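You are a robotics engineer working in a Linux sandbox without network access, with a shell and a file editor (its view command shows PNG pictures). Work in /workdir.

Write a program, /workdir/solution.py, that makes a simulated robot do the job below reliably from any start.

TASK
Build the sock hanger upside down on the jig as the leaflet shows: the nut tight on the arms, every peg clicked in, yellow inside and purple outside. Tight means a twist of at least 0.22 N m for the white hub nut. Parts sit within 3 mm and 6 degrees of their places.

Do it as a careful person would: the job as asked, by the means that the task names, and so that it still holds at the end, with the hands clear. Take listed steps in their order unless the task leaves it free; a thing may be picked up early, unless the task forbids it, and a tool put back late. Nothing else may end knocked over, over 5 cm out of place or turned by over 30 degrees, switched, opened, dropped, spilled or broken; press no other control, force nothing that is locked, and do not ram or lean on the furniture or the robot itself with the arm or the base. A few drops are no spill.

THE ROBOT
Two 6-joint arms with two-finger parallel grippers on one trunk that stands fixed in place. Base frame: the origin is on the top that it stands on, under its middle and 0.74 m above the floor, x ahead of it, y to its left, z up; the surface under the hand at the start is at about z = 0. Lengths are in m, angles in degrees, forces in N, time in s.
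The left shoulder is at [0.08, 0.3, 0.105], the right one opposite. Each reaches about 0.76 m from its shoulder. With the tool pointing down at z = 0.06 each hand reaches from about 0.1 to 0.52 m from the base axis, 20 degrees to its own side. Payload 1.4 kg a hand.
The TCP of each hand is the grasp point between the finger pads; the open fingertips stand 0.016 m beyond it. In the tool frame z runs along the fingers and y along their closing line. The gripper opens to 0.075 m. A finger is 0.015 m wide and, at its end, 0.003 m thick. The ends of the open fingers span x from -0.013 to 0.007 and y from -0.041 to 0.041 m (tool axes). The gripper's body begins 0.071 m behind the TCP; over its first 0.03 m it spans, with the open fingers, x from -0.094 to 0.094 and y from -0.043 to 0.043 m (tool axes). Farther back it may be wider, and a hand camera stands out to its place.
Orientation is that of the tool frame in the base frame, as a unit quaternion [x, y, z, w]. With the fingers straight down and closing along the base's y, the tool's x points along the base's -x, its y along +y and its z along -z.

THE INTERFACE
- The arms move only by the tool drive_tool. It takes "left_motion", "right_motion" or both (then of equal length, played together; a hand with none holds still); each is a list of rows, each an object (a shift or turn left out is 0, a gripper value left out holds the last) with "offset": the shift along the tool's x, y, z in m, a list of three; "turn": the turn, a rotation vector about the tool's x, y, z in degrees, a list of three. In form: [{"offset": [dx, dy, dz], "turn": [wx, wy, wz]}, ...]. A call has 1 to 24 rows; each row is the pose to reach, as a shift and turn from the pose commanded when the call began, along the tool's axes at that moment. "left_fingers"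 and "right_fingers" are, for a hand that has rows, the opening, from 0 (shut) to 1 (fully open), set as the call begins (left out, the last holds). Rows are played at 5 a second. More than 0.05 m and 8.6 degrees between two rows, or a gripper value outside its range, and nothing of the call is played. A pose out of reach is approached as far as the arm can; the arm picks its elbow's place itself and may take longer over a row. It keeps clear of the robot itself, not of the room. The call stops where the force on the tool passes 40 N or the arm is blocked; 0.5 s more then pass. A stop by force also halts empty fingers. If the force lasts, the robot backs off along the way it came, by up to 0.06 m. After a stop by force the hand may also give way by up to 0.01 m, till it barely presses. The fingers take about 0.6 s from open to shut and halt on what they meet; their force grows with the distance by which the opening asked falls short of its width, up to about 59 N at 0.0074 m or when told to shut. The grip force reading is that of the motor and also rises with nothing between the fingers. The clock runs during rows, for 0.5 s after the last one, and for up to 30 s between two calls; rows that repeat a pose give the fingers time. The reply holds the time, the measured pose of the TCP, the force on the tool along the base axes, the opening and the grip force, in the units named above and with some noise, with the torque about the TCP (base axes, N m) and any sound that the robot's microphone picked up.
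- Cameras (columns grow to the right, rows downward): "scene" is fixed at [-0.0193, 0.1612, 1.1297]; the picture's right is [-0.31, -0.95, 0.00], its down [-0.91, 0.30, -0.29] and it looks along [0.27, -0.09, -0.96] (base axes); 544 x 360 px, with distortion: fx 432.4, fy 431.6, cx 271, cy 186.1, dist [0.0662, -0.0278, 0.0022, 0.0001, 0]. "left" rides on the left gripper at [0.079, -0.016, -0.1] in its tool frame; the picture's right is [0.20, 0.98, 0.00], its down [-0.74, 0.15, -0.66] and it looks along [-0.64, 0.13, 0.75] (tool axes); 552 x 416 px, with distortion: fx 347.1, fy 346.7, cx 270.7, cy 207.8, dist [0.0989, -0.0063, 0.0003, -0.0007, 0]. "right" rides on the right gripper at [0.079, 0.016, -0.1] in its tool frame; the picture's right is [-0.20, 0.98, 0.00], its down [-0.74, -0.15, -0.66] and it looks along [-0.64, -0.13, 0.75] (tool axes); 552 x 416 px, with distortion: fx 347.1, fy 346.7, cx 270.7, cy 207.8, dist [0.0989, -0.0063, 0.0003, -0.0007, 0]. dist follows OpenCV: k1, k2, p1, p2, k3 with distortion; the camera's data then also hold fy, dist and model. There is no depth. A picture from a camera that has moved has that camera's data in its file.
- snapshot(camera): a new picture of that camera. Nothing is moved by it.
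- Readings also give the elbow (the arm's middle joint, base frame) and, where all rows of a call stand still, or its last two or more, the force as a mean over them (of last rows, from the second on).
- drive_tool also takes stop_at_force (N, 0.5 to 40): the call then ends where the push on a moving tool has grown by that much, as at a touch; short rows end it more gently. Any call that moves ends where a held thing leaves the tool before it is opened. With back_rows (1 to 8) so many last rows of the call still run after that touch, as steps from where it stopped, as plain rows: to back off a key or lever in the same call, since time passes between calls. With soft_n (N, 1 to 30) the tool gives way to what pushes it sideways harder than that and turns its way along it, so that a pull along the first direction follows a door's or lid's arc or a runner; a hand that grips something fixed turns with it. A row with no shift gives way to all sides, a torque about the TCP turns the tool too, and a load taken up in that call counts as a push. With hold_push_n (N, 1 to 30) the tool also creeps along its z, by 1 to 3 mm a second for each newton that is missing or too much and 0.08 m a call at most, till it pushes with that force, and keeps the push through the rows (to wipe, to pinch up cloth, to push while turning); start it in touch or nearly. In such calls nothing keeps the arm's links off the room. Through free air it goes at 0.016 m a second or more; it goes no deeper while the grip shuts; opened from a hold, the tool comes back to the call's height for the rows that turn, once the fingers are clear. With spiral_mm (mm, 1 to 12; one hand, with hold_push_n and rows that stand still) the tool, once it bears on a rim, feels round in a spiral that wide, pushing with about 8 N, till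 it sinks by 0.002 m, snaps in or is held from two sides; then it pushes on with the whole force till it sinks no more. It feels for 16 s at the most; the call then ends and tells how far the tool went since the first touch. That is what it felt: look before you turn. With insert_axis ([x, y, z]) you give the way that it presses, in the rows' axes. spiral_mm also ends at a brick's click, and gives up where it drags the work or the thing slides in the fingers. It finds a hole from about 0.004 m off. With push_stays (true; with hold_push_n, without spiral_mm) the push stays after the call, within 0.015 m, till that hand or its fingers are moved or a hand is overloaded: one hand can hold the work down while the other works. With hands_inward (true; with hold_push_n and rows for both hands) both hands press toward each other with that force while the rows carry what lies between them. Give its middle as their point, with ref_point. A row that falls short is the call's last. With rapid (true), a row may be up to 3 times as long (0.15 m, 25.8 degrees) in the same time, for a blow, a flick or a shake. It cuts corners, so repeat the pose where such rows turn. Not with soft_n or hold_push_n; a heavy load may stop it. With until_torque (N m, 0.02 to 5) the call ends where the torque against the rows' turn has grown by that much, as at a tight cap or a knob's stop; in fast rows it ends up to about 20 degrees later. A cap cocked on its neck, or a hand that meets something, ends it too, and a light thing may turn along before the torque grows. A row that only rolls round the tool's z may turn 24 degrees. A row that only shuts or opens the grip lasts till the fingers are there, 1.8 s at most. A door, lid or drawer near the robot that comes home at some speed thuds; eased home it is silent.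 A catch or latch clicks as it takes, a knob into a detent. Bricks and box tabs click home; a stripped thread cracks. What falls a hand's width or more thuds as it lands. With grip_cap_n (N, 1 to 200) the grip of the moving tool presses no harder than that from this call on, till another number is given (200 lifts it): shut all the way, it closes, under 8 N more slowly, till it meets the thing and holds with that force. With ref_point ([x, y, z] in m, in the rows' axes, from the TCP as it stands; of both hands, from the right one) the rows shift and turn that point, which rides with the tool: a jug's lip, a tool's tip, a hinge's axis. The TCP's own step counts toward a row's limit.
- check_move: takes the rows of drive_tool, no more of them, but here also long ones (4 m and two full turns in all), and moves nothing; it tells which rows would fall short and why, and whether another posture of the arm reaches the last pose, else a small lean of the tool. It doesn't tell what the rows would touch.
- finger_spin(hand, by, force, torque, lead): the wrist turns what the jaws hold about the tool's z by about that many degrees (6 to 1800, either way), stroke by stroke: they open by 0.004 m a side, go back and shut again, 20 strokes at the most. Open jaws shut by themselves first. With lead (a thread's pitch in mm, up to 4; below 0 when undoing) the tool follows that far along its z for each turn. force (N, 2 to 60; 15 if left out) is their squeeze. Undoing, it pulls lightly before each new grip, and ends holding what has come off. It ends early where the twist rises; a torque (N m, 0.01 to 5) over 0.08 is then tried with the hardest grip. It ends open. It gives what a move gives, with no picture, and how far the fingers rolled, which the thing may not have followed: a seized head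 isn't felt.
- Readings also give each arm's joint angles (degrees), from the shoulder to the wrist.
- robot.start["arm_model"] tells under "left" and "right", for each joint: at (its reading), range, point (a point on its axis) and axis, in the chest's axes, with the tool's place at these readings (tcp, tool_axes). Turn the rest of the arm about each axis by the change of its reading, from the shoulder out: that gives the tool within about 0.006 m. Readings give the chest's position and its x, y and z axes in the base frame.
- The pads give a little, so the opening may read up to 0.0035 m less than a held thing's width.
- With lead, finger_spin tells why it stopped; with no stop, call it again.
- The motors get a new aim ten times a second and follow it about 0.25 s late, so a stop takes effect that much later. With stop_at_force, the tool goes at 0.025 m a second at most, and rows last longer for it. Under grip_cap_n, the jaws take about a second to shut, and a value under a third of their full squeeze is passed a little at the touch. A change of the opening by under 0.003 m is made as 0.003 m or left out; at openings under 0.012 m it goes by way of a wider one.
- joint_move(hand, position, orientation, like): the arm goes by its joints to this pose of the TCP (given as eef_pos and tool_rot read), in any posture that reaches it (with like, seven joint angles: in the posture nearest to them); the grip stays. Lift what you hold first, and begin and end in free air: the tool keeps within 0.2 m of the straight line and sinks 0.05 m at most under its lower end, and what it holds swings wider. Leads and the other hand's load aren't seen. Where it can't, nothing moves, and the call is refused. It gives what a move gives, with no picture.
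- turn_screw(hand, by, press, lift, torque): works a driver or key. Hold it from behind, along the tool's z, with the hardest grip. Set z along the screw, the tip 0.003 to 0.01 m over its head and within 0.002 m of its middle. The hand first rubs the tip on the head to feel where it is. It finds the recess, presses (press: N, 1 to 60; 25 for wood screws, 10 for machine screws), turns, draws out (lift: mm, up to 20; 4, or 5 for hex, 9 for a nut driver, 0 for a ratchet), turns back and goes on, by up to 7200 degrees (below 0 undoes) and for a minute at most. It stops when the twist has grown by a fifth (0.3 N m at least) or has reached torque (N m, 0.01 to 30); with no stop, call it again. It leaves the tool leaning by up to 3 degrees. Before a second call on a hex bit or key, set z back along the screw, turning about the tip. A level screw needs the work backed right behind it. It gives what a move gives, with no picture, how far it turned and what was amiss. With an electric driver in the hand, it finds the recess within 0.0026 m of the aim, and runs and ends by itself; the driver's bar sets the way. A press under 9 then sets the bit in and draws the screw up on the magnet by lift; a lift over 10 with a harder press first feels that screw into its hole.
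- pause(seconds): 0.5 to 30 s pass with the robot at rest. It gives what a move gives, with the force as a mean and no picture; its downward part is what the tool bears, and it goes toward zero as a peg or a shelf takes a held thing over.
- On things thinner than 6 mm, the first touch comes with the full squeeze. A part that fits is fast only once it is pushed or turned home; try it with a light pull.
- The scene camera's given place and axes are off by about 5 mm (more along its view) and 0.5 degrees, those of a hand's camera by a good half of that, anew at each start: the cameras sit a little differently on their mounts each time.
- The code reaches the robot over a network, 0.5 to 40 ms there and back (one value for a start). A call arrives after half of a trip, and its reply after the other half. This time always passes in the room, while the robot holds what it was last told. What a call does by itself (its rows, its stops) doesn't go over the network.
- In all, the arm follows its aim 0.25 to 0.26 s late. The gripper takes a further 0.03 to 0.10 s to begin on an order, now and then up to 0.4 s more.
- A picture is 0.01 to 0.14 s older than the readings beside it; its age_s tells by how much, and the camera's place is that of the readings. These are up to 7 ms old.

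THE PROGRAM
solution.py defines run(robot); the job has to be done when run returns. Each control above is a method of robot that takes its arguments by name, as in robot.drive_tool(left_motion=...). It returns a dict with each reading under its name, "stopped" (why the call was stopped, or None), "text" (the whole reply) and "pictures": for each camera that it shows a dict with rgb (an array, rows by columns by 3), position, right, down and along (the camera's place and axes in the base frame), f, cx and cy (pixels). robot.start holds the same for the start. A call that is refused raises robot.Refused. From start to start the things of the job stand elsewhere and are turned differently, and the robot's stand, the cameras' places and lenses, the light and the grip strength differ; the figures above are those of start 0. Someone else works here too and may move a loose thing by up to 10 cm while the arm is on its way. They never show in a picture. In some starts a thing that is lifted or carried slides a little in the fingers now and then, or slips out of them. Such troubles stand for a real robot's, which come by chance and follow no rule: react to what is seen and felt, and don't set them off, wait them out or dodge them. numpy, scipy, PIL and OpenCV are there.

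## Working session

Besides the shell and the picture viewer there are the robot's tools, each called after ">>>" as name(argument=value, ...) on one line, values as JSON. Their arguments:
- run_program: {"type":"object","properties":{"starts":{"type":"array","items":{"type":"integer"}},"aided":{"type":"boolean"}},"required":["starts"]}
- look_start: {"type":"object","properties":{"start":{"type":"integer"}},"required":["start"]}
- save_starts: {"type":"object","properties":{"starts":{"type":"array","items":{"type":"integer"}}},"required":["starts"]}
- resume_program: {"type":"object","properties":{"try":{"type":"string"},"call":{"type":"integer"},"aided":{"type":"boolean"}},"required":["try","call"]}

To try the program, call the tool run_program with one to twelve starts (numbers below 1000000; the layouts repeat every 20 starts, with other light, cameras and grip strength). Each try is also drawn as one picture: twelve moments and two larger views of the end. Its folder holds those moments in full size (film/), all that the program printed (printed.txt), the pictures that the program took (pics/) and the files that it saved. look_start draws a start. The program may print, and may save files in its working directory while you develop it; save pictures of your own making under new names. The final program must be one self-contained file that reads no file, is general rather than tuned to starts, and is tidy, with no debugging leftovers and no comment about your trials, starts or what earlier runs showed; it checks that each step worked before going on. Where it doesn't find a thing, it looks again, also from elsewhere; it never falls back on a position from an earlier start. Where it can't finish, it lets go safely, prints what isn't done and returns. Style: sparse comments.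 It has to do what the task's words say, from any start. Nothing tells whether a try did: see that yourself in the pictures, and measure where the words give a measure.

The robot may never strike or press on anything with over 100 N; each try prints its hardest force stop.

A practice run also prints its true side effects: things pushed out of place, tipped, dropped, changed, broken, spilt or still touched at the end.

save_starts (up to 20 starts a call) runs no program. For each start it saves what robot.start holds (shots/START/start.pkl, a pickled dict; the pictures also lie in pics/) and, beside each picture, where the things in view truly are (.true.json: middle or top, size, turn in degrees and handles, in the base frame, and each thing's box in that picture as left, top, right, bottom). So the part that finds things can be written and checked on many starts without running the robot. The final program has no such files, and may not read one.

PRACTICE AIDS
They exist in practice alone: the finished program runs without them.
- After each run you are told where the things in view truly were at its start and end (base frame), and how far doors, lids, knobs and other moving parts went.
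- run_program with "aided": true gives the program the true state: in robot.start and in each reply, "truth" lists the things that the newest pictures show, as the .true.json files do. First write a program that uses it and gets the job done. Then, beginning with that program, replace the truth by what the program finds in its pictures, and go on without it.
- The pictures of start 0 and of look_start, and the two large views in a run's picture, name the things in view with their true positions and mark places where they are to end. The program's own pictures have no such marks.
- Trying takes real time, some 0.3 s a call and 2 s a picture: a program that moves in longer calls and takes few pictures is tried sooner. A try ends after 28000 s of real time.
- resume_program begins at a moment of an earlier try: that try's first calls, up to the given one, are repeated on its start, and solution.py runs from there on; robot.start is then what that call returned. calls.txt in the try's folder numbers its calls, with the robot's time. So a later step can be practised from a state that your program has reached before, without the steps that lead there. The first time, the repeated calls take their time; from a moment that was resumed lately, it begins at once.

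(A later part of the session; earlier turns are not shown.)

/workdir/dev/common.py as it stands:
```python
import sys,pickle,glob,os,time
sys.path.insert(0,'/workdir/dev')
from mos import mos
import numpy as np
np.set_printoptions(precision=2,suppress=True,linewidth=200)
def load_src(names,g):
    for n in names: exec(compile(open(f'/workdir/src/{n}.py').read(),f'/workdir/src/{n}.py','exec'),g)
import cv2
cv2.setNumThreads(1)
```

```bash
cd /workdir && cat src/models.py src/vision.py
```

```text
# ------------------------------------------------------------------ models

JIG_TOP, TRAY_TOP, BLOCK_TOP = 70.0, 16.0, 64.0
PIN_RADIUS, ARM_HEIGHT, STEM = 24.0, 15.0, 9.5
PEG_HOLES = {"yellow": 56.0, "purple": 102.0}
TRAY_HOLES = [(x, y, TRAY_TOP) for x in (-75, -25, 25, 75) for y in (-48, 0, 48)]
LEAFLET_FACE = pose(np.column_stack([(0, -1, 0), (0.5, 0, 0.866), (-0.866, 0, 0.5)]), (0, 0, 2))
LEAFLET_SHEET, LEAFLET_SQUARE = (-210, 210, 0, 297), (107, 197, 22, 106)

PEG_SOLIDS = [lathe([(6.2, 0), (6.2, 4)]), mirrored([(8.6, 8.2), (6.3, 42.5), (3.6, 52.3)], 11.8),
              lathe([(1.8, -STEM), (2.8, -8), (2.6, 8.2)], n=12)]
FINGER_RINGS = np.array([oblong(-6, 6.2, 0, 2.8, 15.9), oblong(-26.2, 6.5, 0, 7.4, -11),
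                         oblong(-75.6, 6.3, 6, 24, -50.5), oblong(-95, 6, 7, 28, -62)])
FINGER_SOLIDS = [FINGER_RINGS[k:k + 2] for k in range(3)]


def hub_solids():
    solids = [lathe([(42, 0), (42, 4)], n=48), lathe([(7.7, 4), (7.7, 38.5), (5.8, 40.7)]),
              slab(46, 11.8, -9.4, 0)]
    wedge = np.array([[(28.1, -7.2, z), (38.8, -13.4, z), (38.8, 13.4, z), (28.1, 7.2, z)]
                      for z in (4, 11.1)])
    pin = lathe([(2.8, 4), (2.8, 12), (1.8, 13)], PIN_RADIUS, n=12)
    for k in range(6):
        solids += [wedge @ about(UP, 60 * k + 30).T, pin @ about(UP, 60 * k).T]
    bends = np.radians(np.arange(0, 271, 30))
    hook = [(0, 0, -9)] + [(16 * math.sin(a), 0, 16 * math.cos(a) - 39) for a in bends]
    return solids + [rod(a, b, 2.7) for a, b in zip(hook, hook[1:])]


class Kind:
    """A sort of thing: its shape, the coloured marks it is found by and the ways it rests."""

    def __init__(self, name, shape, error, score, marks=None, rests=((0, 0),), period=360,
                 twins=(), play=(0, 0, 0, 0, 0, 0), fitted_above=-1.0, odd_rests=()):
        self.score = score
        self.name, self.shape, self.marks, self.period = name, shape, marks or shape, period
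        self.twins, self.play, self.fitted_above = twins, spread(*play), fitted_above
        self.steady = [self.resting(*rest) for rest in rests]
        self.rests = self.steady + [self.resting(*rest) for rest in odd_rests]
        turn = math.degrees(error / 1000 / shape.radius)
        A = adjoint(pose(None, shape.centre))
        self.noise = A @ spread(error, error, error, turn, turn, turn) @ A.T

    def resting(self, tilt, roll):
        R = about((1, 0, 0), tilt) @ about(UP, roll)
        x, y, _ = R @ self.shape.centre
        return pose(R, (-x, -y, -(self.shape.corners @ R[2]).min() if tilt else 0.0))


def spread(x, y, z, tilt_x, tilt_y, yaw):
    """Covariance of a pose from deviations in mm and degrees."""
    return np.diag(np.r_[np.array([x, y, z]) / 1000, np.radians([tilt_x, tilt_y, yaw])] ** 2)


def slotted(name, solids, length, width, top, error):
    slot = slab(length, width, top - 0.1, top)
    return Kind(name, Shape(solids, [(slot[1], UP)], 1.2), error, 0.78, Shape([slot]),
                period=180, fitted_above=0.05)


JIG = slotted("jig", [slab(290, 270, 58, JIG_TOP), box(100, 120, -125, 125, 0, 58),
                      box(-120, -100, -125, 125, 0, 58)], 47.2, 13.1, JIG_TOP, 0.3)
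BLOCK = slotted("block", [slab(90, 60, 0, BLOCK_TOP)], 52, 16, BLOCK_TOP, 0.5)
TRAY = Kind("tray", Shape([slab(190, 132, 0, TRAY_TOP)], step=1.2), 0.5, 0.8,
            Shape([PEG_SOLIDS[1] + hole for hole in TRAY_HOLES], step=5), period=180,
            fitted_above=0.0155)
LEAFLET = Kind("leaflet", Shape([apply(LEAFLET_FACE, box(*LEAFLET_SHEET, -2, 0)),
                                 box(4, 150, -210, 210, 0, 1)],
                                [(apply(LEAFLET_FACE, oblong(*LEAFLET_SQUARE, 0)),
                                  LEAFLET_FACE[:3, 2])], 1.5), 3.0, 0.55, fitted_above=0.0015)
HUB = Kind("hub", Shape(hub_solids()), 0.15, 0.55, play=(0.7, 0.7, 0.7, 2.5, 2.5, 10),
           rests=[(55, 10), (55, 170)] + [(139.5, roll) for roll in range(30, 360, 60)],
           odd_rests=[(0, 0)],
           twins=[flat(0, 0, 0, yaw) for yaw in range(60, 360, 60)])
ARM = Kind("arm", Shape([box(-8.5, 22, -7, 7, 4, ARM_HEIGHT), box(22, 114, -7, 7, 0, ARM_HEIGHT)],
                        [(ring(x, 0, ARM_HEIGHT, 3.4), UP) for x in (0, *PEG_HOLES.values())]
                        + [(ring(x, 0, 0 if x else 4, 3.4), -UP) for x in (0, *PEG_HOLES.values())]),
           0.1, 0.68, rests=[(0, 0), (90, 0), (-90, 0), (180, 0)],
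           twins=[spun(spun(np.eye(4), (1, 0, 0), roll, (0, 0, 0.0075)), UP, yaw, (0.05275, 0, 0))
                  for roll in (0, 90, 180, 270) for yaw in (0, 180)][1:])
NUT = Kind("nut", Shape([lathe([(27, 0), (27, 3.7)], n=40), lathe([(17.2, 3.7), (17.2, 22)], n=32)],
                        [(ring(0, 0, 22, 8.3, 24), UP), (ring(0, 0, 0, 8.3, 24), -UP)]),
           0.15, 0.58, rests=[(0, 0), (118, 0), (180, 0)])
PEG = Kind("peg", Shape(PEG_SOLIDS), 0.25, 0.5, rests=[(90, 0), (94, 90)], odd_rests=[(0, 0)],
           play=(0.3, 0.3, 0, 1, 1, 3))
FINGERS = [Kind("finger", Shape([solid * (1, s, 1) for solid in FINGER_SOLIDS]), 0.3, 0.5,
                fitted_above=-0.045) for s in (1, -1)]
RAIL = Kind("rail", Shape([box(-95, 7, -50, 50, -85, -59)], step=5), 1.0, 1.0)


# ---------------------------------------------------------------- pictures

Edges = namedtuple("Edges", "points tangents lands contour rim share")
Fit = namedtuple("Fit", "pose step cov score count")


def ramp(values, zero, one):
    return np.clip((values - zero) / (one - zero), 0, 1)


class View:
    """An undistorted picture of a hand camera, with a soft mask for each colour."""

    def __init__(self, picture, hand):
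        self.hand, self.posture = hand, hand.posture
        self.focal = np.array([picture["f"], picture.get("fy", picture["f"])])
        self.middle = np.array([picture["cx"], picture["cy"]])
        self.size = picture["rgb"].shape[1::-1]
        K = np.column_stack([np.eye(3, 2) * self.focal, (*self.middle, 1)])
        dist = np.array(picture.get("dist", np.zeros(5)), float)
        source = cv2.initUndistortRectifyMap(K, dist, None, K, self.size, cv2.CV_32FC2)[0]
        self.inside = ((source > 3) & (source < np.subtract(self.size, 4))).all(2)
        rgb = cv2.remap(np.float32(picture["rgb"]), source, None, cv2.INTER_CUBIC,
                        borderMode=cv2.BORDER_REPLICATE)
        self.image = cv2.GaussianBlur(rgb, (0, 0), 0.7).clip(1)
        self.gripper = self.silhouette(hand.parts, 5)
        self.grey = np.median(self.image[self.gripper], axis=0)
        self.gripper |= self._limbs()
        red, green, blue = cv2.split(self.image / self.grey)
        self.warmth = (red - blue) / np.maximum.reduce([red, green, blue])

    def _limbs(self):
        canvas = np.zeros(self.size[::-1], np.uint8)
        for hand in (self.hand, self.hand.other):
            for centre, radius in zip(hand.links(hand.posture.joints)[1], LINK_RADII):
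                if apply(inv(self.camera), centre)[2] > 0.05:
                    cv2.circle(canvas, self.project(centre).astype(int).tolist(),
                               int(radius * self.pixels_per_metre(centre)), 1, -1)
        return canvas > 0

    def colours(self):
        hue, saturation, value = cv2.split(cv2.cvtColor(self.image / self.grey, cv2.COLOR_RGB2HSV))

        def tinted(centre, width, pale, full):
            return (ramp(abs(hue - centre), width + 4, width) * ramp(saturation, pale, full)
                    * ramp(value, 0.6, 0.9))

        around = cv2.morphologyEx(value * (self.warmth > 0.2), cv2.MORPH_CLOSE, np.ones((45, 45)))
        colours = {"teal": tinted(175, 32, 0.15, 0.3), "purple": tinted(272, 32, 0.25, 0.4),
                   "yellow": np.maximum(tinted(51, 13, 0.55, 0.7), tinted(52, 8, 0.36, 0.46)),
                   "white": ramp(self.warmth, 0.2, 0.1) * ramp(saturation, 0.33, 0.25)
                   * ramp(value, 1.3, 1.7) * ~self.gripper,
                   "black": ramp(value, 1.9, 1.4) * ramp(saturation, 0.35, 0.22),
                   "slot": ramp(value / around.clip(0.1), 0.8, 0.65) * ~self.gripper
                   * (self.warmth > 0.15)}
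        load = self.hand.load
        if load and load.colour != "white":
            between = self.silhouette([load], 12) & ~self.silhouette(self.hand.parts, 0)
            shade = 0.6 * ramp(value, 1.1, 0.9) * between
            colours[load.colour] = np.maximum(colours[load.colour], shade)
        colours["pegs"] = np.maximum(colours["yellow"], colours["purple"])
        return {name: np.float32(mask) for name, mask in colours.items()}

    def shed(self):
        """Free the colour masks, which are too large to keep for many views."""
        vars(self).pop("colours", None)

    @property
    def camera(self):
        return self.hand.camera.pose

    def project(self, pts):
        seen = apply(inv(self.camera), pts)
        return seen[..., :2] / seen[..., 2:].clip(0.005) * self.focal + self.middle

    def pixels_per_metre(self, point):
        return self.focal[0] / max(apply(inv(self.camera), point)[2], 0.05)

    def ground(self, uv, height):
        """Where the rays through these pixels come down to a height."""
        camera = self.camera
        rays = (uv - self.middle) / self.focal @ camera[:3, :2].T + camera[:3, 2]
        return camera[:3, 3] + rays * (height - camera[2, 3]) / rays[..., 2:].clip(None, -0.01)

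    def lookup(self, image, uv):
        u, v = np.moveaxis(np.clip(uv + 0.5, 0, np.subtract(self.size, 1)).astype(int), -1, 0)
        return image[v, u]

    def paint(self, canvas, shape, T, corner=(0, 0), scale=1.0):
        uv = (self.project(apply(T, shape.corners)) - corner) * scale
        for part in np.split(np.int32(uv.clip(-4000, 4000) * 8), shape.splits):
            cv2.fillConvexPoly(canvas, cv2.convexHull(part), 1, shift=3)
        return canvas

    def silhouette(self, things, grow):
        canvas = np.zeros(self.size[::-1], np.uint8)
        for thing in things:
            self.paint(canvas, thing.kind.shape, thing.pose)
        return cv2.dilate(canvas, np.ones((2 * grow + 1, 2 * grow + 1))) > 0

    def on_wood(self, blob):
        """How much of a blob's surroundings has the warm tone of the table."""
        around = (cv2.dilate(np.uint8(blob), np.ones((9, 9))) > 0) & ~blob & ~self.gripper
        return ramp((self.inside & (self.warmth > 0.2))[around].sum() / (around.sum() + 1), 0.2, 0.6)

    def repeats(self, earlier, part):
        """Whether a held part shows just where it did in an earlier view."""
        region, ridges = self.silhouette([part], 2) & ~self.silhouette(self.hand.parts, 1), []
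        for view in (self, earlier):
            slope = np.linalg.norm(cv2.Sobel(np.log(view.image + 10), -1, 0, 1), axis=2) ** 0.5
            ridges.append((slope - cv2.blur(slope, (1, 7)))[region])
        return np.dot(*ridges) > 0.25 * np.linalg.norm(ridges, axis=1).prod()

    def _peaks(self, uv, normals, reach, colour, outer):
        """Places and strengths of the picture's edges along each normal."""
        steps = np.arange(-math.ceil(reach) - 2, math.ceil(reach) + 2.1, 0.5)
        grid = np.float32(uv[:, None] + normals[:, None] * steps[:, None])
        along = np.float32(normals[:, None, ::-1] * (1.2, -1.2))
        profile = sum(cv2.remap(self.image, grid + k * along, None, cv2.INTER_CUBIC,
                                borderMode=cv2.BORDER_REPLICATE) for k in (-1, 0, 1)) / 3
        slope = np.linalg.norm(profile[:, 4:-2] - profile[:, 2:-4], axis=2)
        before, here, after = slope[:, :-2], slope[:, 1:-1], slope[:, 2:]
        strength = ramp(here, 2.0, 8.0) * (here > before) * (here >= after)
        strength *= 0.6 + 0.4 * here / (here.max(1, keepdims=True) + 1e-6)
        if colour:
            mask = cv2.remap(self.colours[colour], grid, None, cv2.INTER_LINEAR)
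            strength *= mask[:, :-8] * (1 - 0.5 * mask[:, 8:] * outer[:, None])
        bend = np.minimum(before - 2 * here + after, -1e-6)
        return steps[4:-4] + np.clip(0.25 * (before - after) / bend, -0.3, 0.3), strength

    def fit(self, edges, colour, prior, cov, start, reach):
        """The pose near the prior that lays the model's edges on the picture's."""
        shift = inv(prior) @ start
        step = np.r_[shift[:3, 3], rotvec(shift[:3, :3]), 0.0]
        stiffness = np.eye(7) / 0.3 ** 2  # the seventh unknown is the bloom of bright outlines
        stiffness[:6, :6] = np.linalg.inv(cov)
        back = inv(self.camera)
        for width in np.geomspace(max(reach, 2.0), 1.5, 2 + int(2.5 * math.log(max(reach / 2, 1)))):
            T = nudged(prior, step[:6])
            uv, ahead, inward = self.project(apply(T, [
                edges.points, edges.points + edges.tangents, edges.points + 1e-4 * edges.lands]))
            normals = (ahead - uv)[:, ::-1] * (1, -1)
            normals *= np.where((normals * (inward - uv)).sum(1) > 0, -1, 1)[:, None]
            normals /= np.linalg.norm(normals, axis=1, keepdims=True) + 1e-9
            seen = apply(back @ T, edges.points)
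            depth = seen[:, 2:].clip(0.005)
            rate = np.column_stack([normals, -(normals * seen[:, :2] / depth).sum(1)])
            rate = rate * self.focal[0] / depth @ (back @ prior)[:3, :3]
            lever = edges.points @ rotation(step[3:6]).T
            J = np.column_stack([rate, np.cross(lever, rate), edges.contour])
            places, strength = self._peaks(uv, normals, 1.3 * width, colour,
                                           edges.contour & ~edges.rim)
            places += (J @ step)[:, None]
            for _ in range(3):
                match = strength * np.exp(-((places - (J @ step)[:, None]) / width) ** 2)
                best = np.arange(len(J)), match.argmax(1)
                weighted = J.T * match[best] * min(1, 80 / len(J)) / (0.4 * width) ** 2
                firmness = weighted @ J + stiffness
                step = np.linalg.solve(firmness, weighted @ places[best])
        return Fit(nudged(prior, step[:6]), step[:6], np.linalg.inv(firmness)[:6, :6],
                   match[best].mean(), len(J))


class Patch:
    """The part of a colour mask around a point, on which silhouettes are tried out."""

    def __init__(self, view, mask, centre, radius, reach, hidden):
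        self.view = view
        size = radius * view.pixels_per_metre(centre)
        self.scale = min(1.0, 40 / size)
        self.reach = math.ceil(reach * self.scale)
        half = math.ceil(1.5 * size * self.scale) + self.reach
        steps = np.arange(-half, half + 1) / self.scale
        uv = view.project(centre) + np.stack(np.meshgrid(steps, steps), -1)
        self.corner = uv[self.reach, self.reach]
        spots = view.ground(uv[1::3, 1::3], centre[2])
        clear = np.float32(~hidden(spots.reshape(-1, 3))).reshape(spots.shape[:2])
        inside, colour = view.lookup(view.inside, uv), view.lookup(mask, uv)
        self.clear = np.maximum(cv2.resize(clear, uv.shape[:2]), colour) * inside
        self.votes = (2 * colour - 1) * self.clear

    def match(self, marks, T):
        """Best shift of the marks: explained area, pose, share in sight and share in colour."""
        canvas = np.zeros(np.subtract(self.votes.shape, 2 * self.reach), np.float32)
        self.view.paint(canvas, marks, T, self.corner, self.scale)
        steps = np.linspace(-1, 1, 2 * self.reach + 1) ** 2
        area = canvas.sum() + 1e-6
        gains = cv2.matchTemplate(self.votes, canvas, cv2.TM_CCORR)
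        x, y = cv2.minMaxLoc(gains - 0.03 * area * (steps + steps[:, None]))[3]
        clear = (self.clear[y:y + len(canvas), x:x + len(canvas)] * canvas).sum() + 1e-6
        centre = apply(T, marks.centre)
        uv = self.view.project(centre) + (np.array([x, y]) - self.reach) / self.scale
        moved = shifted(T, self.view.ground(uv, centre[2]) - centre)
        return gains[y, x] / self.scale ** 2, moved, clear / area, (1 + gains[y, x] / clear) / 2
```

```bash
cd /workdir && cat src/task.py
```

```text
# ----------------------------------------------------------------- the job

GRIP_PLAY = spread(0.6, 0.3, 0.6, 0.5, 2, 0.5)
SEAT_PLAY = {HUB: spread(0.4, 0.4, 0.1, 0.2, 0.2, 1), ARM: spread(0.4, 0.4, 0.1, 0.4, 0.2, 1.5),
             NUT: spread(0.3, 0.3, 3, 1, 1, 1), PEG: spread(0.3, 0.3, 0.2, 1, 1, 3)}
RELEASE_PLAY = spread(0.7, 0.7, 1.2, 0.4, 1.5, 2)
SWING = spread(0.1, 0.1, 0, 0, 0, 1.2)
ENTERED = {HUB: 0.004, ARM: 0.0028, NUT: 0.007, PEG: 0.0025}
MOUTH = 0.003, 0.0086  # how high a peg stands that is in its hole but not clicked in
TAPS = [0 * UP] * 2 + [0.002 * direction(yaw) for yaw in (0, 180, 60, 240, 120, 300)]
DRAG_FORCE, CLICK_FORCES = 3, np.arange(3, 38, 1.5).reshape(-1, 3)
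NUT_START, PITCH, NUT_GAPE = 0.027, 0.002, 0.046
TIGHT = 0.5  # N m as read, which includes up to 0.15 of joint friction
FULL_GRIP, LIGHT_GRIP = 200, 14
STRAIGHT, HUB_PLAY = 1.1, 1.4


class Builder:
    def __init__(self, robot):
        self.world = World(Belief())
        self.hands = left, right = [Hand(robot, self.world, side) for side in SIDE]
        left.other, right.other = right, left
        self.lookout = Lookout(self.world, self.hands)
        self.look, self.sight = self.lookout.look, self.lookout.sight
        self.tight = False

    def approach(self, part, hand, grasp):
        """Bring the open fingers up to a part, and return the pose at which they are to shut."""
        planned = part.pose

        def tool(back):
            if not part.known or (np.array(gap(part.pose, planned)) > (0.008, 6)).any():
                raise Stale(f"the {part} lies otherwise than thought")
            return part.pose @ grasp.entry @ pose(None, (0, 0, -back))

        if not (part.parent or self.sight(part, [hand])):
            self.world.lose(part)
        hand.travel(tool(STANDOFF), grasp.opening)
        try:
            self.look(hand)
            hand.settle(tool(0.018), 0.0015)
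            self.look(hand)
            return tool(0)
        except Setback:
            hand.back_off()
            raise

    def pick(self, part, hand, grasp):
        goal, rise = self.approach(part, hand, grasp), self.world.sunk(part) + HOVER
        width = grasp.opening
        try:
            hand.slide(goal, 0.005)
            hand.settle(goal, 0.002)
            if gap(hand.pose, goal)[0] > 0.005:
                raise Setback(f"the fingers did not get round the {part}")
            with contextlib.suppress(Setback):
                hand.set_fingers(grasp.width + 0.004)
            before = hand.pose
            width = hand.set_fingers(0.0, rows=4, grip_cap_n=FULL_GRIP)
            note("gripped", part, width, grasp.width, gap(hand.pose, goal))  # DEV
            if not -0.004 < width - grasp.width < 0.002:
                raise Setback(f"the grip on the {part} failed")
        except Setback:
            hand.set_fingers(grasp.opening)
            part.unsettle(4)
            hand.back_off()
            if width < 0.002:
                self.world.lose(part)
            raise
        self.world.former_places.append(part.centre)
        part.hand_to(hand)
        slip = part.local @ grasp.tool
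        slip = pose(rotation(rotvec(slip[:3, :3]) * (0, 1, 0)), slip[:3, 3] * (1, 0, 1))
        part.local = slip @ inv(grasp.tool)
        dragged = np.r_[(inv(before) @ hand.pose)[:3, 3], 0, 0, 0]
        part.loosen(GRIP_PLAY + np.outer(dragged, dragged) / 2, hand.pose)
        if grasp.entry is not grasp.tool:
            part.put(hand.pose @ inv(grasp.tool), SLIP + 4 * GRIP_PLAY, hand.pose, hand)
        hand.load = part
        part.held_in = hand.picture() if part.kind is PEG and grasp.entry is grasp.tool else None
        hand.slide(shifted(hand.pose, UP * rise), 0.005)
        # A peg's outline is easily mistaken among the others, so it is measured over its seat.
        if not part.held_in:
            self.look(hand)
        elif (view := hand.picture()).repeats(part.held_in, part):
            part.held_in = view

    def drag(self, part, hand, start, shift):
        """Press on a part with the shut fingertips and draw it along the table."""
        planned = part.pose
        hand.travel(shifted(start, 0.02 * UP), 0.0)
        self.look(hand)
        if not part.known or gap(part.pose, planned)[0] > 0.008:
            raise Stale(f"the {part} lies otherwise than thought")
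        start = pose(start[:3, :3], apply(part.pose @ inv(planned), start[:3, 3]))
        hand.settle(shifted(start, 0.008 * UP), 0.0015)
        shares = np.r_[[0] * 5, np.arange(0, 1, 0.005 / np.linalg.norm(shift)), [1] * 5]
        forces = DRAG_FORCE * np.interp(range(len(shares)), np.r_[0, 4, -4, -1] % len(shares),
                                        (0, 1, 1, 0))
        try:
            hand.push([shifted(start, share * shift) for share in shares],
                      apply(hand.pose, (0, 0, 0.016)), forces)
        finally:
            part.lay(shifted(part.pose, (hand.pose - start)[:3, 3] * (1, 1, 0)), 10, 15)
            self.world.lose(part)
            hand.slide(shifted(hand.pose, 0.02 * UP))
        self.look(hand)

    def hover(self, part, hand, seat):
        """Hold the part over its seat, high enough for the camera to see how it lies in the hand."""
        room = Room(hand)
        tools = [shifted(seat.pose, UP * (seat.depth + HOVER * k)) @ inv(part.local)
                 for k in range(1, 7)]
        hand.travel(min(tools, key=lambda T: (
            self.world.obscured(hand, T) + 3 * T[2, 3] + (room.pose_clearance(T) < 0.002))))
        self.watch(hand, seat)

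    def insert(self, part, hand, seat):
        """Lower the part into its seat; where it lands on the rim, try again close by."""
        def tool(height):
            return shifted(seat.pose, aside + height * UP) @ inv(part.local)

        def miss():
            return part.pose[:3, 3] - seat.pose[:3, 3]

        clicks, presses, last = part.kind is PEG and seat.final, [6, 8, 8], np.inf
        hand.sounds = ""
        for tap, aside in enumerate(TAPS @ about(UP, heading(hand.pose[:3, 0])).T):
            hand.slide(tool(seat.depth + 0.005), 0.005)
            if tap % 3 == 2:
                part.held_in = None
            self.watch(hand, seat)
            hand.settle(tool(seat.depth + 0.004), 0.0006 if seat.depth else 0.002)
            for aim in np.arange(miss()[2] - 0.015, -0.015, -0.015).clip(0):
                hand.slide(tool(aim), 0.003)
                if miss()[2] > aim + 0.005:
                    break
            if not seat.depth:
                return True
            hand.push(tool(max(miss()[2] - 0.005, 0)), part.pose[:3, 3],
                      [2.5] * (len(SHAKE) - 2) + [1, 1], shake=True)
            self.watch(hand, seat)
            note("down", aside * 1000, miss() * 1000)  # DEV
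            height = miss()[2]
            on_rim = height > seat.depth or abs(height - last) < 0.0004
            if clicks and MOUTH[0] < height < MOUTH[1] and math.hypot(*miss()[:2]) < 0.004:
                self.click(hand, shifted(tool(0), (miss() - aside) * (1, 1, 0)), presses.pop(0))
                on_rim = True
            if "snap" in hand.sounds if clicks else height < ENTERED[part.kind]:
                return True
            if part.kind is PEG and on_rim and 0.001 < abs(seat.depth - miss()[2]) < 0.009:
                self.world.touch(part, seat.holder, seat.depth - miss()[2])
            if not presses or height < -0.003:
                break
            last = miss()[2]
            hand.slide(shifted(hand.pose, UP * max(seat.depth + 0.004 - last, 0.003)), 0.005)
        return False

    def watch(self, hand, seat):
        """Look at a seat, bearing in mind that a mounted arm swings at a touch."""
        if seat.holder.kind is ARM:
            seat.holder.loosen(SWING)
        return self.look(hand)

    def click(self, hand, T, stages):
        """Press the held peg ever harder until it snaps in."""
        peg = hand.load
        with contextlib.suppress(Setback):
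            for forces in CLICK_FORCES[:stages]:
                hand.push(T, peg.pose[:3, 3], forces)
                if "snap" in hand.sounds or hand.reply[f"{hand.side}_ft_force"][2] > 32:
                    break
            top = forces[-1]
            hand.push(T, peg.pose[:3, 3], [top + 1, *np.linspace(top + 2, 1, 7), 1])
        note("click", forces[-1], hand.sounds.count("snap"))  # DEV

    def set_down(self, part, hand, seat):
        grip = part.local
        self.hover(part, hand, seat)
        if (np.array(gap(part.local, grip)) > (0.004, 4)).any():
            raise Stale(f"the {part} has slid in the fingers")
        try:
            if not self.insert(part, hand, seat):
                raise Setback(f"the {part} does not go in")
        except Setback:
            if hand.load:
                part.loosen(SLIP / 4, hand.pose)
                rise = seat.depth + HOVER + seat.pose[2, 3] - part.pose[2, 3]
                hand.slide(shifted(hand.pose, UP * max(rise, 0.005)), 0.005)
            seat.holder.unsettle(1.0)
            hand.doubt(0.03)
            raise
        hand.load = part.held_in = None
        part.hand_to(seat.holder)
        if seat.depth:
            part.loosen(RELEASE_PLAY)
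        else:
            part.lay(seat.pose, 4, 5)
        if part.kind is PEG and seat.depth:
            self.seat(part, seat)
        hand.set_fingers(hand.posture.opening + LET_GO)
        hand.back_off()
        if not seat.steady:
            self.world.lose(part)
        view = self.watch(hand, seat)
        if seat.depth and part.kind is not PEG:
            self.confirm(part, seat, view)

    def seat(self, part, seat):
        part.put(seat.pose, SEAT_PLAY[part.kind], parent=seat.holder)
        part.seat = seat if seat.final else None

    def confirm(self, part, seat, view=None):
        """Count a part as mounted once it is seen to sit in its seat."""
        if not (view and part.seen_in is view or part.known and self.sight(part)):
            self.world.lose(part)
            raise Setback(f"the {part} is not in its place")
        shift, turn = gap(part.pose, seat.pose)[0], angle(part.pose[:3, 0], seat.pose[:3, 0])
        note("seated", part, (part.pose - seat.pose)[:3, 3] * 1000, turn)  # DEV
        if shift > ENTERED[part.kind] + 0.001 or turn > (2.5 if part.kind is ARM else 6):
            raise Setback(f"the {part} sits askew")
        self.seat(part, seat)

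    def install(self, part, seats, shunned, failures):
        """Bring a part to one of the seats, putting it down on the way as often as needed."""
        move = None
        for _ in range(14):
            self.lookout.search([part], 8)
            if not part.known:
                raise Setback(f"the {part} was not found")
            planner, last = Planner(self.hands, part, shunned), move
            stops = last.stops if last else []
            weary = planner.held and not last and failures in (2, 4, 6)
            move = (weary and planner.rest_at(planner.rests()) or planner.roll_over()
                    or planner.best(seats, stops) or planner.held and planner.unload(stops))
            if not move:
                self.make_reachable(part, planner, failures)
                continue
            note("move", part, move)  # DEV
            if planner.held and last and last.seat.final and not move.seat.final:
                shunned.append((last.hand, last.grasp))
            try:
                if planner.held:
                    self.set_down(part, move.hand, move.seat)
                else:
                    self.pick(part, move.hand, move.grasp)
            except Stale as stale:
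                note("stale", stale)  # DEV
            except Setback:
                shunned.append((move.hand, move.grasp))
                raise
            if part.seat:
                return
        raise Setback(f"the {part} does not stay as it is put")

    def make_reachable(self, part, planner, failures):
        """Drag a part that can't be gripped; before it comes to that, see how it really lies."""
        drag = failures > 1 and not part.parent and planner.drag(0.05 * (failures < 4))
        note("drag", drag and drag[2:])  # DEV
        if drag:
            with contextlib.suppress(Stale):
                self.drag(part, drag.hand, drag.start, drag.shift)
            return
        part.clearest = 0.0
        if not (planner.held or self.sight(part)):
            self.world.lose(part)
        raise Setback(f"the {part} can't be reached")

    def fill(self, parts, places):
        """Fill each place, a list of equally good seats, with one of the parts."""
        world = self.world
        shunned, failures = {part: [] for part in parts}, dict.fromkeys(parts, 0)
        while free := [part for part in parts if not part.seat]:
            empty = [place for place in places if not any(
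                part.seat and gap(part.pose, place[0].pose)[0] < 0.01 for part in parts)]
            part, ready = free[0], [hand.load for hand in self.hands if hand.load]
            try:
                if not ready:
                    self.lookout.search(free, 3 if any(part.known for part in free) else 12)
                    rank = {part: failures[part] // 2 - (world.support(part.centre) > 0.05)
                            for part in free if part.known}
                    ready = [part for part in rank if rank[part] == min(rank.values())]
                if not ready:
                    raise Setback(f"the {part} was not found")
                part, seats = next_pair(self.hands, ready, empty)
                self.install(part, seats, shunned[part], failures[part])
            except Setback as setback:
                note("setback", setback)  # DEV
                failures[part] += 1
                if failures[part] > 8:
                    raise

    def recheck(self, parts):
        """Look at the mounted parts once more; those that have left their seats count as loose."""
        for part in parts:
            seat, part.seat = part.seat, None
            part.loosen(RELEASE_PLAY)
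            with contextlib.suppress(Setback):
                self.confirm(part, seat)
        return all(part.seat for part in parts)

    def nut_height(self):
        return (inv(self.world.hub.pose) @ self.world.nut.pose)[2, 3]

    def about_stud(self, T, deg):
        """The pose T after it has been screwed down with the nut by so many degrees."""
        hub = self.world.hub.pose
        return shifted(spun(T, hub[:3, 2], -deg, hub[:3, 3]), -UP * PITCH * deg / 360)

    def swing(self, hand, start, first, last, push=0.0, **options):
        turns = np.linspace(first, last, int(abs(last - first) / 7) + 2)[1:]
        hand.push([self.about_stud(start, deg) for deg in turns], self.world.nut.centre,
                  [push] * len(turns), **options)

    def stroke_plan(self):
        """The hand, its grip on the nut and the sweep of the longest turning stroke."""
        world, options = self.world, []
        turns = np.arange(0, 720, 10)
        drop = self.nut_height() - ARM_HEIGHT / 1000
        for hand, lean in itertools.product(self.hands, range(-40, 41, 10)):
            room = Room(hand, [world.nut, world.hub])
            grasp = next(pinches((0, 0, 0), direction(90), -UP, [lean], 34.4, floor=8))
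            grips = [flat(0, 0, 0, -deg) @ grasp.tool for deg in turns[:36]]
            fine = [all(hand.solve(U)[1] > 4 for U in (T, T @ flat(0, 0, -STANDOFF, 0)))
                    and room.pose_clearance(shifted(T, -drop * UP), NUT_GAPE) > 0.002
                    for T in world.nut.pose @ grips] * 2
            for k, grip in enumerate(grips):
                sweep = min(10 * (fine[k:] + [False]).index(False) - 10, 165)
                options.append((sweep - 1.5 * abs(lean), hand, grip, sweep))
        _, hand, grip, sweep = max(options, key=lambda option: (option[3] > 20, option[0]))
        if sweep <= 20:
            raise Setback("the nut can't be reached for turning")
        return hand, grip, sweep

    def stroke(self, hand, start, sweep, firm):
        """Turn the nut until it resists; a firm stroke goes in small steps, up to the full torque."""
        hand.set_fingers(0.0, rows=4, grip_cap_n=FULL_GRIP if firm else LIGHT_GRIP)
        if not firm:
            with contextlib.suppress(Setback):
                self.swing(hand, start, 0, sweep, 1.0, until_torque=0.12)
                return False
            return True
        deg, torques, tight = 0, np.zeros(1), False
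        while deg < sweep and not tight:
            deg += np.interp(torques[-1], (0.2, TIGHT), (3, 1))
            hand.push(self.about_stud(start, deg), self.world.nut.centre, [1, 1])
            torques = np.append(torques, hand.reply[f"{hand.side}_moment"][2])
            # A weak grip slips round the nut a little short of the full torque.
            tight = sum(torques >= TIGHT) >= 3 or sum(torques >= 0.8 * TIGHT) >= 12
        note("torques", torques)  # DEV
        hand.push(self.about_stud(start, deg - torques[-1] * 6), self.world.nut.centre, [1, 1])
        return tight

    def screw(self):
        """Run the nut down onto the arms and tighten it."""
        nut, firm = self.world.nut, False
        hand, grip, sweep = self.stroke_plan()
        hand.travel(nut.pose @ grip @ flat(0, 0, -STANDOFF, 0), NUT_GAPE)
        self.look(hand)
        for _ in range(8 + 3200 // sweep):
            start = nut.pose @ grip
            hand.slide(start, 0.005)
            hand.settle(start, 0.001)
            try:
                resisted = self.stroke(hand, start, sweep, firm)
            finally:
                hand.set_fingers(NUT_GAPE)
            self.swing(hand, start, wrap(heading(start[:3, 1]) - heading(hand.pose[:3, 1])), 0)
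            hand.resync()
            nut.loosen(spread(0.1, 0.1, 1.5, 0.3, 0.3, 0))
            self.look(hand)
            note("stroke", sweep, firm, resisted, self.nut_height())  # DEV
            if firm and resisted:
                break
            firm = resisted
        else:
            raise Setback("the nut does not come tight")
        hand.back_off()
        note("tight", self.nut_height())  # DEV
        if self.nut_height() > ARM_HEIGHT / 1000 + 0.002:
            raise Setback("the nut binds above the arms")
        self.tight = True

    def skew(self, part):
        """How many degrees the hub stands off its slot, or an arm off its line."""
        return wrap(heading(part.local[:3, 0]), 60)

    def gauge(self, arm):
        self.world.hub.loosen(SEAT_PLAY[HUB] / 10)
        arm.loosen(SWING)
        self.sight(arm)
        note("swung", self.skew(arm), self.skew(self.world.hub))  # DEV
        return self.skew(arm)

    def steer(self, peg, hub_skew, arm_skew):
        """Take an outer peg and swing it until the hub and its arm stand at these angles."""
        hub, arm = self.world.hub, peg.parent
        move = Planner(self.hands, peg).plan([Seat(peg, np.eye(4), 0.0, True)])
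        if move is None:
            raise Setback("an outer peg can't be reached")
        hand, grasp = move.hand, move.grasp
        aim = self.approach(peg, hand, grasp)
        goal = spun(aim, UP, arm_skew - self.skew(arm), arm.pose[:3, 3])
        goal = spun(goal, UP, hub_skew - self.skew(hub), hub.pose[:3, 3])
        way = arm.pose[:3, 1] * np.sign(arm.pose[:3, 1] @ (goal - aim)[:3, 3])
        try:
            hand.slide(aim, 0.005)
            hand.settle(aim, 0.001)
            hand.set_fingers(0.0, rows=4, grip_cap_n=LIGHT_GRIP)
            for _ in range(8):
                left = way @ (goal - hand.pose)[:3, 3]
                if left < 0.0002:
                    break
                aim = pose(goal[:3, :3], aim[:3, 3] + way * np.clip(left, 0.001, 0.0025))
                hand.trace([aim])
            hand.slide(hand.pose)
        finally:
            hub.loosen(SEAT_PLAY[HUB])
            hand.set_fingers(grasp.opening)
            hand.back_off()

    def align(self):
        """Swing each arm into line with the hub, and last of all the whole star with the jig."""
        hub, outer = self.world.hub, self.world.pegs[6:]
        for peg in outer:
            for attempt in range(4):
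                skew = self.gauge(peg.parent)
                if abs(skew) < STRAIGHT + 0.15 * attempt:
                    break
                way = -np.sign(skew)  # the hub turns to the end of its play before the arm gives
                with contextlib.suppress(Setback):
                    self.steer(peg, way * max(HUB_PLAY, way * self.skew(hub)), 0.5 * attempt * way)
        for peg in sorted(outer, key=lambda peg: abs(self.skew(peg.parent)))[:3]:
            skews = 0.8 * np.array([self.skew(arm) for arm in self.world.arms])
            best = -(skews.min() + skews.max()) / 2
            if abs(self.skew(hub) - best) < max(STRAIGHT - np.ptp(skews) / 2, 0.3):
                break
            with contextlib.suppress(Setback):
                self.steer(peg, best, self.skew(peg.parent))
            self.gauge(peg.parent)

    def mount(self, parts, places):
        for _ in range(3):
            self.fill(parts, places)
            if self.recheck(parts):
                return
        self.fill(parts, places)

    def build(self):
        world = self.world
        self.lookout.survey()
        self.lookout.calibrate()
        # Tightening turns the hub to the end of its play, so it is set down halfway there.
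        self.fill([world.hub], [[Seat(world.jig, flat(0, 0, JIG_TOP / 1000, yaw - 0.7), 0.058, True)
                                 for yaw in (0, 180)]])
        if not world.nut.seat:  # DEV
          self.mount(world.arms, [
            [Seat(world.hub, flat(*direction(yaw) * PIN_RADIUS / 1000, yaw), 0.009, True)]
            for yaw in range(0, 360, 60)])
        self.fill([world.nut], [[Seat(world.hub, flat(0, 0, NUT_START, yaw), 0.014, True)
                                 for yaw in range(0, 360, 15)]])
        note("mark")  # DEV
        for attempt in itertools.count(1):
            try:
                if not self.tight:
                    self.screw()
                break
            except Setback as setback:
                note("setback", setback)  # DEV
                if attempt > 2:
                    raise
        for part in (world.hub, *world.arms):
            part.loosen(SEAT_PLAY[part.kind])
        for colour, x in PEG_HOLES.items():
            self.fill([peg for peg in world.pegs if peg.colour == colour], [
                [Seat(arm, flat(x / 1000, 0, ARM_HEIGHT / 1000, yaw), STEM / 1000, True)
                 for yaw in (0, 180)] for arm in world.arms])
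        note("mark")  # DEV
        self.align()

    def withdraw(self):
        """Put down whatever is held and take the hands away."""
        for hand in self.hands * 3:
            with contextlib.suppress(Setback):
                if hand.load and (move := Planner(self.hands, hand.load).unload()):
                    self.set_down(hand.load, hand, move.seat)
                hand.park()

    def undone(self):
        missing = [str(part) for part in self.world.parts if not part.seat]
        steps = [f"{missing.count(name)} x {name} not mounted" for name in dict.fromkeys(missing)]
        return steps + ["nut not tight"] * (not self.tight)


def run(robot):
    builder = Builder(robot)
    DEV["builder"] = builder  # DEV
    try:
        builder.build()
    except Setback as setback:
        print(f"Stopped: {setback}.")
    builder.withdraw()
    undone = builder.undone()
    print("Not done: " + ", ".join(undone) if undone else "The sock hanger is built.")
```

```bash
cd /workdir && cat dev/off.py dev/rec.py dev/sv.py dev/ed.py dev/mk.sh
```

```text
# offline helpers on the real sources
from common import *
import json
NOTES=[]
def note(*a): NOTES.append(a)
DEV={}
load_src([n for n in 'kin shape models vision world motion plan look task'.split() if os.path.exists(f'/workdir/src/{n}.py')],globals())
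def draw(w,view,scale=1.0,things=None):
    im=cv2.resize(np.uint8(view.image.clip(0,255))[...,::-1],None,fx=scale,fy=scale,interpolation=cv2.INTER_CUBIC)
    for t in (things or w.present()+view.hand.parts[:2]):
        e=w.edges(view,t,t.pose)
        for u in view.project(apply(t.pose,e.points)): cv2.circle(im,tuple((((u+.5)*scale-.5)*16).astype(int).tolist()),13,(0,0,255),-1,cv2.LINE_AA,4)
    return im
def truths(L):
    tr={}
    for e in L:
        for t in (e.get('truth') or e['r'].get('truth') or []): tr[(t['name'],tuple(t['centre']))]=t
    return list(tr.values())
def load_views(path,tags=None):
    L=pickle.load(open(path,'rb')); b=Belief(); H={h:Linkage(b,h) for h in SIDE}; w=World(b); H['left'].other,H['right'].other=H['right'],H['left']; views=[]; NOTES.clear()
    for e in L:
        for h in H: H[h].read(e['r'])
        if e['kind']=='start': views+=[View(e['r']['pictures'][h],H[h]) for h in H]
        if e['kind']=='snap' and (not tags or e['tag'] in tags): views.append(View(e['pic'],H[e['h']]))
    views.sort(key=lambda v:v.hand.side); return L,H,w,views
def table_frame(st):
    tr=json.load(open(f'/workdir/shots/{st%20}/pics/000_scene.true.json'))['things']
    p0=[t for t in tr if 'yellow' in t['name']][0]; c=p0['centre'][:2] if st%20!=5 else (.177,-.14)
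    return flat(*c,0,p0['yaw']+90)@flat(0.048,-0.075,0,0)
def shownotes(views,start=0,skip=()):
    last=None
    for n in NOTES[start:]:
        if n[0] in('fit','found') and str(n[2])[-3:] not in skip:
            if n[1] is not last: print('\n',views.index(n[1]),end=': '); last=n[1]
            print(f"{str(n[2])[:3]} {n[3].score*100:.0f} r{n[5]:.0f} x{n[6]:.0f}" if n[0]=='fit' else 'NEW',end='|')
    print()
def rundir(a):
    a=str(a)
    return sorted(glob.glob(f'/workdir/runs/*{a.split(":")[0]}_start{a.split(":")[1]}' if ':' in a else f'/workdir/runs/*_start{a}'))[-1]
def loadlog(a): return pickle.load(open(rundir(a)+'/log.pkl','rb'))
class FakeRobot:
    Refused=KeyError
    def __init__(s,r): s.start=r
def unpack(p): return dict(p,rgb=cv2.imdecode(p['rgb'],1))
def restore(L,k):
    """world, hand and view as they were after snapshot k"""
    e=L[k]; side=e['kw']['camera']; r=next(x['r'] for x in L[k::-1] if 'r' in x and 'clock' in x['r'] and side+'_eef_pos' in x['r'])
    w=World(Belief()); H=[Hand(FakeRobot(r),w,s) for s in SIDE]; H[0].other,H[1].other=H[1],H[0]; h=H[side=='right']; st=e.get('state')
    if st:
        w.belief.cov*=1e-4
        if 'hands' in st:
            for g,(er,pl,cl) in zip(H,st['hands']): g.errors=er.copy(); g.parent.local=pl; g.camera.local=cl; g.correct(np.zeros(24))
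        h.parent.local=st['tool']@inv(h.local); h.camera.local=inv(st['tool'])@st['cam']
        for i,T in st['things'].items(): w.things[i].put(T,spread(.5,.5,.5,.5,.5,.5))
        if h.posture.opening>.005 and r[side+'_grip_force']>3: h.load=min((p for p in w.parts if p.known),key=lambda p:np.linalg.norm(p.centre-h.pose[:3,3])); h.load.hand_to(h)
    return w,h,View(unpack(e['r']['pictures'][side]),h)
def synth(st):
    """world of a layout from the truth and the offline survey"""
    D=pickle.load(open(f'/workdir/worlds/{st}.pkl','rb')); r=pickle.load(open(f'/workdir/shots/{st}/start.pkl','rb'))
    w=World(Belief()); H=[Hand(FakeRobot(r),w,s) for s in SIDE]; H[0].other,H[1].other=H[1],H[0]; B=table_frame(st)
    for k,T in D['things'].items(): w.things[k].put(T,spread(.5,.5,.5,.5,.5,.5))
    w.block.lay(B@flat(.17,.07,0,-90),1,1)
    tr=json.load(open(f'/workdir/shots/{st}/pics/000_scene.true.json'))['things']+D['truth']; A={}
    for t in tr:
        if t['name']=='hanger arm': A.setdefault((t['yaw'],round(t['centre'][0]*4),round(t['centre'][1]*4)),t)
        if 'nut' in t['name']: w.nut.lay(flat(*t['centre'][:2],0,0),1,1)
    for t in A.values():
        m=[a for a in w.arms if not a.known]
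        if m and all(np.linalg.norm(a.centre-t['centre'])>.03 and abs(wrap(heading(a.pose[:3,0])-t['yaw']))>1.5 for a in w.arms if a.known): m[0].lay(flat(*t['centre'][:2],0,t['yaw'])@ARM.rests[0],1,1)
    t=[t for t in tr if t['name']=='hanger hub'][0]
    if not w.hub.known or st==13:
        R=HUB.rests[0 if t['centre'][2]<.035 else 2]; w.hub.lay(flat(*t['centre'][:2],0,t['yaw'])@R,1,1)
    return w,H
def topmap(w,s=700,extra=()):
    im=np.full((int(1.0*s),int(1.3*s),3),255,np.uint8); px=lambda p:np.int32(np.stack([(.75-p[...,1])*s,(.92-p[...,0])*s],-1))
    for y in (-.3,.3):
        for r in (.042,.4,.5,.6,.7): cv2.circle(im,px(np.array([.06,y])).tolist(),int(r*s),(200,200,200),1)
    for sh,T in [(t.kind.shape,t.pose) for t in w.present()]+list(extra):
        for so in sh.solids: cv2.polylines(im,[cv2.convexHull(px(apply(T,so.reshape(-1,3))))],True,(0,0,0),1)
    return im
def builder(L,k):
    """the Builder as dumped after call k"""
    import zlib; src=open('/workdir/dev/rec.py').read(); g=dict(globals(),zlib=zlib); exec(src[src.index('def undump'):src.index('RESUME = ')],g)
    r=next(x['r'] for x in L[k::-1] if 'r' in x and 'left_eef_pos' in x['r']); b=Builder(FakeRobot(r)); g['undump'](b,L[k]['dump']); return b
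def scatter(panels,bad,size=520):
    ims=[]
    for name,x,y in panels:
        im=np.full((size,size,3),255,np.uint8); f=lambda v,a:20+(v-a.min())/(np.ptp(a)+1e-9)*(size-40)
        for u,v,b in zip(f(x,x),size-f(y,y),bad): cv2.circle(im,(int(u),int(v)),3,(0,0,255) if b else (0,160,0),-1)
        cv2.putText(im,f'{name} x {x.min():.0f}..{x.max():.0f} y {y.min():.0f}..{y.max():.0f}',(5,14),0,.5,(0,0,0),1); cv2.rectangle(im,(0,0),(size-1,size-1),0,1); ims.append(im)
    cv2.imwrite('/workdir/v/a.png',np.hstack(ims))


# ---- DEV recorder
import pickle, time, sys, traceback, zlib
np.set_printoptions(precision=2, suppress=True, linewidth=200)
LOG = []; TXT = []; DEV = {}
def say(*a):
    TXT.append(f"[{len(LOG)-1}] " + ' '.join(str(x) if not isinstance(x, float) else f'{x:.4g}' for x in a))
def note(kind, *a):
    if kind == 'fit':
        v, t, fit, share, doubt, x = a
        DEV.setdefault('fits', []).append(f"{str(t)[:3]}{'*' if t is getattr(v.hand,'load',0) else ''} {fit.score*100:.0f} s{share*100:.0f} r{doubt:.0f} x{x:.0f}")
    elif kind == 'play':
        h, trouble = a; r = h.reply; s = h.side
        LOG[-1]['cmd'] = h.command; LOG[-1]['q'] = h.posture.joints
        extra = {k: v for k, v in r.items() if not k.startswith(('left_', 'right_', 'chest')) and 'joints allow' not in k and k not in ('clock', 'text', 'pictures', 'stopped', 'truth')}
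        say('  ', s[0], r['clock'], 'tcp', h.pose[:3, 3] * 1e3, 'lag', (forward(s, h.command)[:3, 3] - r[s + '_eef_pos']) * 1e3, 'F', r.get(s + '_mean force', r[s + '_ft_force']), 'M', r[s + '_moment'], 'w', r[s + '_gripper_width'], r[s + '_grip_force'], trouble or '', extra or '')
    elif kind == 'look':
        v = a[0]; w = v.hand.world; b = inv(v.camera)
        LOG[-1]['state'] = dict(cam=v.camera, tool=v.hand.pose, opening=v.posture.opening, things={k: t.pose for k, t in enumerate(w.things) if t.known}, hands=[(h.errors.copy(), h.parent.local, h.camera.local) for h in sorted((v.hand, v.hand.other), key=lambda h: h.side)])
        f = DEV.pop('fits', []); pg = [x for x in f if x[:4] in ('yel ', 'pur ')]; ok = [x for x in pg if int(x.split()[1]) > 60 and int(x.split('x')[-1]) < 20]
        say('  look', '|'.join(x for x in f if x not in ok)[-420:], f'+{len(ok)}pegs')
    elif kind == 'move':
        dump(); p, m = a
        if DROPS and m.hand.load and DEV.setdefault('drops', 0) < 4 and DEV['rng'].random() < DROPS[p.kind.name]: DEV['drops'] += 1; DEV['drop'] = m.hand.side
        say('PUT ' if m.hand.load else 'PICK', p, p.centre, m.hand.side, 'cost', float(m.cost), 'w', m.grasp.width, 'at', apply(m.grasp.tool, PAD) * 1e3, 'lean', round(angle((p.pose @ m.grasp.tool)[:3, 2], -UP)), round(angle((m.seat.pose @ m.grasp.tool)[:3, 2], -UP)), 'to', m.seat.pose[:3, 3], 'tilt', round(angle(p.pose[:3, 2], UP)), round(angle(m.seat.pose[:3, 2], UP)), m.seat.final, 'cpu', round(time.process_time()))
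    elif kind == 'drag':
        dump(); say('DRAG', *a)
    elif kind == 'mark':
        dump(); say('MARK')
    elif kind == 'settle':
        TXT[-1] += f' settle {a[0]}'
    elif kind == 'setback':
        dump(); say('SETBACK', a[0], [f.name for f in traceback.extract_tb(a[0].__traceback__)][1:])
    elif kind == 'found':
        say('  found', a[1], a[1].centre)
    else:
        say(kind, *a)
ATTRS = 'local errors posture command exact clearest share last_place'.split()
def dump():
    b = DEV['builder']; w = b.world; N = w.belief.nodes; ix = lambda n: None if n is None else N.index(n)
    LOG[-1]['dump'] = zlib.compress(pickle.dumps(dict(cov=w.belief.cov, former=w.former_places, tight=b.tight, seats={ix(p): (ix(p.seat.holder), *p.seat[1:]) for p in w.parts if p.seat}, traces={k: np.float16(v) for k, v in w.traces.items()}, nodes=[({a: tuple(getattr(n, a)) if a == 'posture' else getattr(n, a) for a in ATTRS if hasattr(n, a)}, ix(n.parent), ix(getattr(n, 'load', None))) for n in N])))
def undump(b, blob):
    D = pickle.loads(zlib.decompress(blob)); w = b.world; N = w.belief.nodes; w.former_places = D['former']; w.traces = {k: np.float64(v) for k, v in D['traces'].items()}
    for n, (A, p, l) in zip(N, D['nodes']):
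        for a, v in A.items(): setattr(n, a, Posture(*v) if a == 'posture' else v)
        n.parent = None if p is None else N[p]
        if l is not None: n.load = N[l]
    for h in b.hands: h.take(h.posture)
    b.tight = D.get('tight')
    for k, s in D.get('seats', {}).items(): N[k].seat = Seat(N[s[0]], *s[1:])
    w.belief.cov = D['cov']
RESUME = None
CAP = 4000
DROPS = None
if RESUME:
    Lookout.survey = lambda s: undump(DEV['builder'], __import__('base64').b64decode(RESUME[min(RESUME, key=lambda c: abs(c - LOG[0]['r']['clock']))])); Lookout.calibrate = lambda s: None
class Rec:
    def __init__(s, robot):
        s.robot = robot; s.start = robot.pause(seconds=.5) if RESUME else robot.start; s.Refused = robot.Refused
        DEV['rng'] = np.random.default_rng(int(abs(sum(s.start['left_eef_pos']) * 1e4)))
        LOG.append(dict(call='start', r=s.pack(s.start)))
    def pack(s, r):
        r = dict(r); r['pictures'] = {k: dict(p, rgb=cv2.imencode('.png', p['rgb'])[1]) for k, p in (r.get('pictures') or {}).items()}
        return r
    def __getattr__(s, name):
        def f(**kw):
            side = DEV.get('drop')
            if side and side + '_motion' in kw:
                del DEV['drop']; rows = kw[side + '_motion']; n = DEV['rng'].integers(1, len(rows) + 1); still = [{}] * 2
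                s.robot.drive_tool(**{side + '_motion': rows[:n]}); w = DEV['builder'].hands[side == 'right'].posture.opening
                s.robot.drive_tool(**{side + '_motion': still, side + '_fingers': min(1, (w + .012) / .075)})
                r = s.robot.drive_tool(**{side + '_motion': still * 2, side + '_fingers': 0.}); r['stopped'] = 'DROP'; LOG.append(dict(call=name, kw=kw, r=s.pack(r))); say('DROPPED', n, len(rows), r[side + '_eef_pos'], r[side + '_gripper_width']); return r
            try: r = getattr(s.robot, name)(**kw)
            except s.Refused as e:
                LOG.append(dict(call=name, kw=kw, refused=str(e))); say('REFUSED', e); raise
            LOG.append(dict(call=name, kw=kw, r=s.pack(r)))
            if r.get('clock', 0) > LOG[0]['r']['clock'] + CAP or time.process_time() > 900: raise KeyboardInterrupt('dev cap')
            if len(LOG) % 20 == 0: open('trace.txt', 'w').write('\n'.join(TXT) + '\n')
            return r
        return f
_run = run
def run(robot):
    t0 = time.process_time()
    try: _run(Rec(robot))
    except BaseException as e: say(traceback.format_exc()); print('EXC', repr(e), [f.name for f in traceback.extract_tb(e.__traceback__)][-3:])
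    print('cpu', round(time.process_time() - t0))
    pickle.dump(LOG, open('log.pkl', 'wb')); open('trace.txt', 'w').write('\n'.join(TXT) + '\n')
# sv.py run k|a-b ... [raw] [z=x0,y0,x1,y1] [c=cols] [s=scale]: overlays of snapshots
from off import *
A=sys.argv[1:]; O=dict(a.split('=') for a in A if '=' in a); ims=[]; L=loadlog(A[0]); ks=[]
for a in A[1:]:
    if a[0]=='@': L=loadlog(a[1:])
    elif a[0].isdigit(): lo,hi=(a.split('-')*2)[:2]; ks+=[(L,k) for k in range(int(lo),min(int(hi)+1,len(L))) if L[k]['call']=='snapshot']
z=[int(x) for x in O.get('z','0,0,552,416').split(',')]; c=int(O.get('c',min(len(ks),3 if len(ks)<7 else 4 if len(ks)<17 else 5))); s=float(O.get('s',min(1650/c,900)/(z[2]-z[0])))
for L,k in ks:
    w,h,v=restore(L,k)
    im=draw(w,v,s,h.parts[2:] if 'raw' in A else None)[int(z[1]*s):int(z[3]*s),int(z[0]*s):int(z[2]*s)].copy()
    ims.append(cv2.putText(im,f'{k}{h.side[0]}',(5,22),0,.7,(0,255,255),2))
mos(ims,'/workdir/v/a.png',c)
def ed(path,*pairs):
    path='/workdir/src/'+path+'.py' if '/' not in path else path
    s=open(path).read()
    for a,b in zip(pairs[::2],pairs[1::2]):
        if isinstance(a,tuple):
            assert s.count(a[0])==1,(s.count(a[0]),a[0]); i=s.index(a[0]); j=s.index(a[1],i+1) if a[1] else len(s); s=s[:i]+b+s[j:]
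        else:
            assert s.count(a)==1,(s.count(a),a); s=s.replace(a,b)
    open(path,'w').write(s)
#!/bin/bash
# mk.sh [extra files]: dev build
cd /workdir; cat src/{kin,shape,models,vision,world,motion,plan,look}.py "$@" dev/rec.py > solution.py; python3 -B -c "import solution"
```

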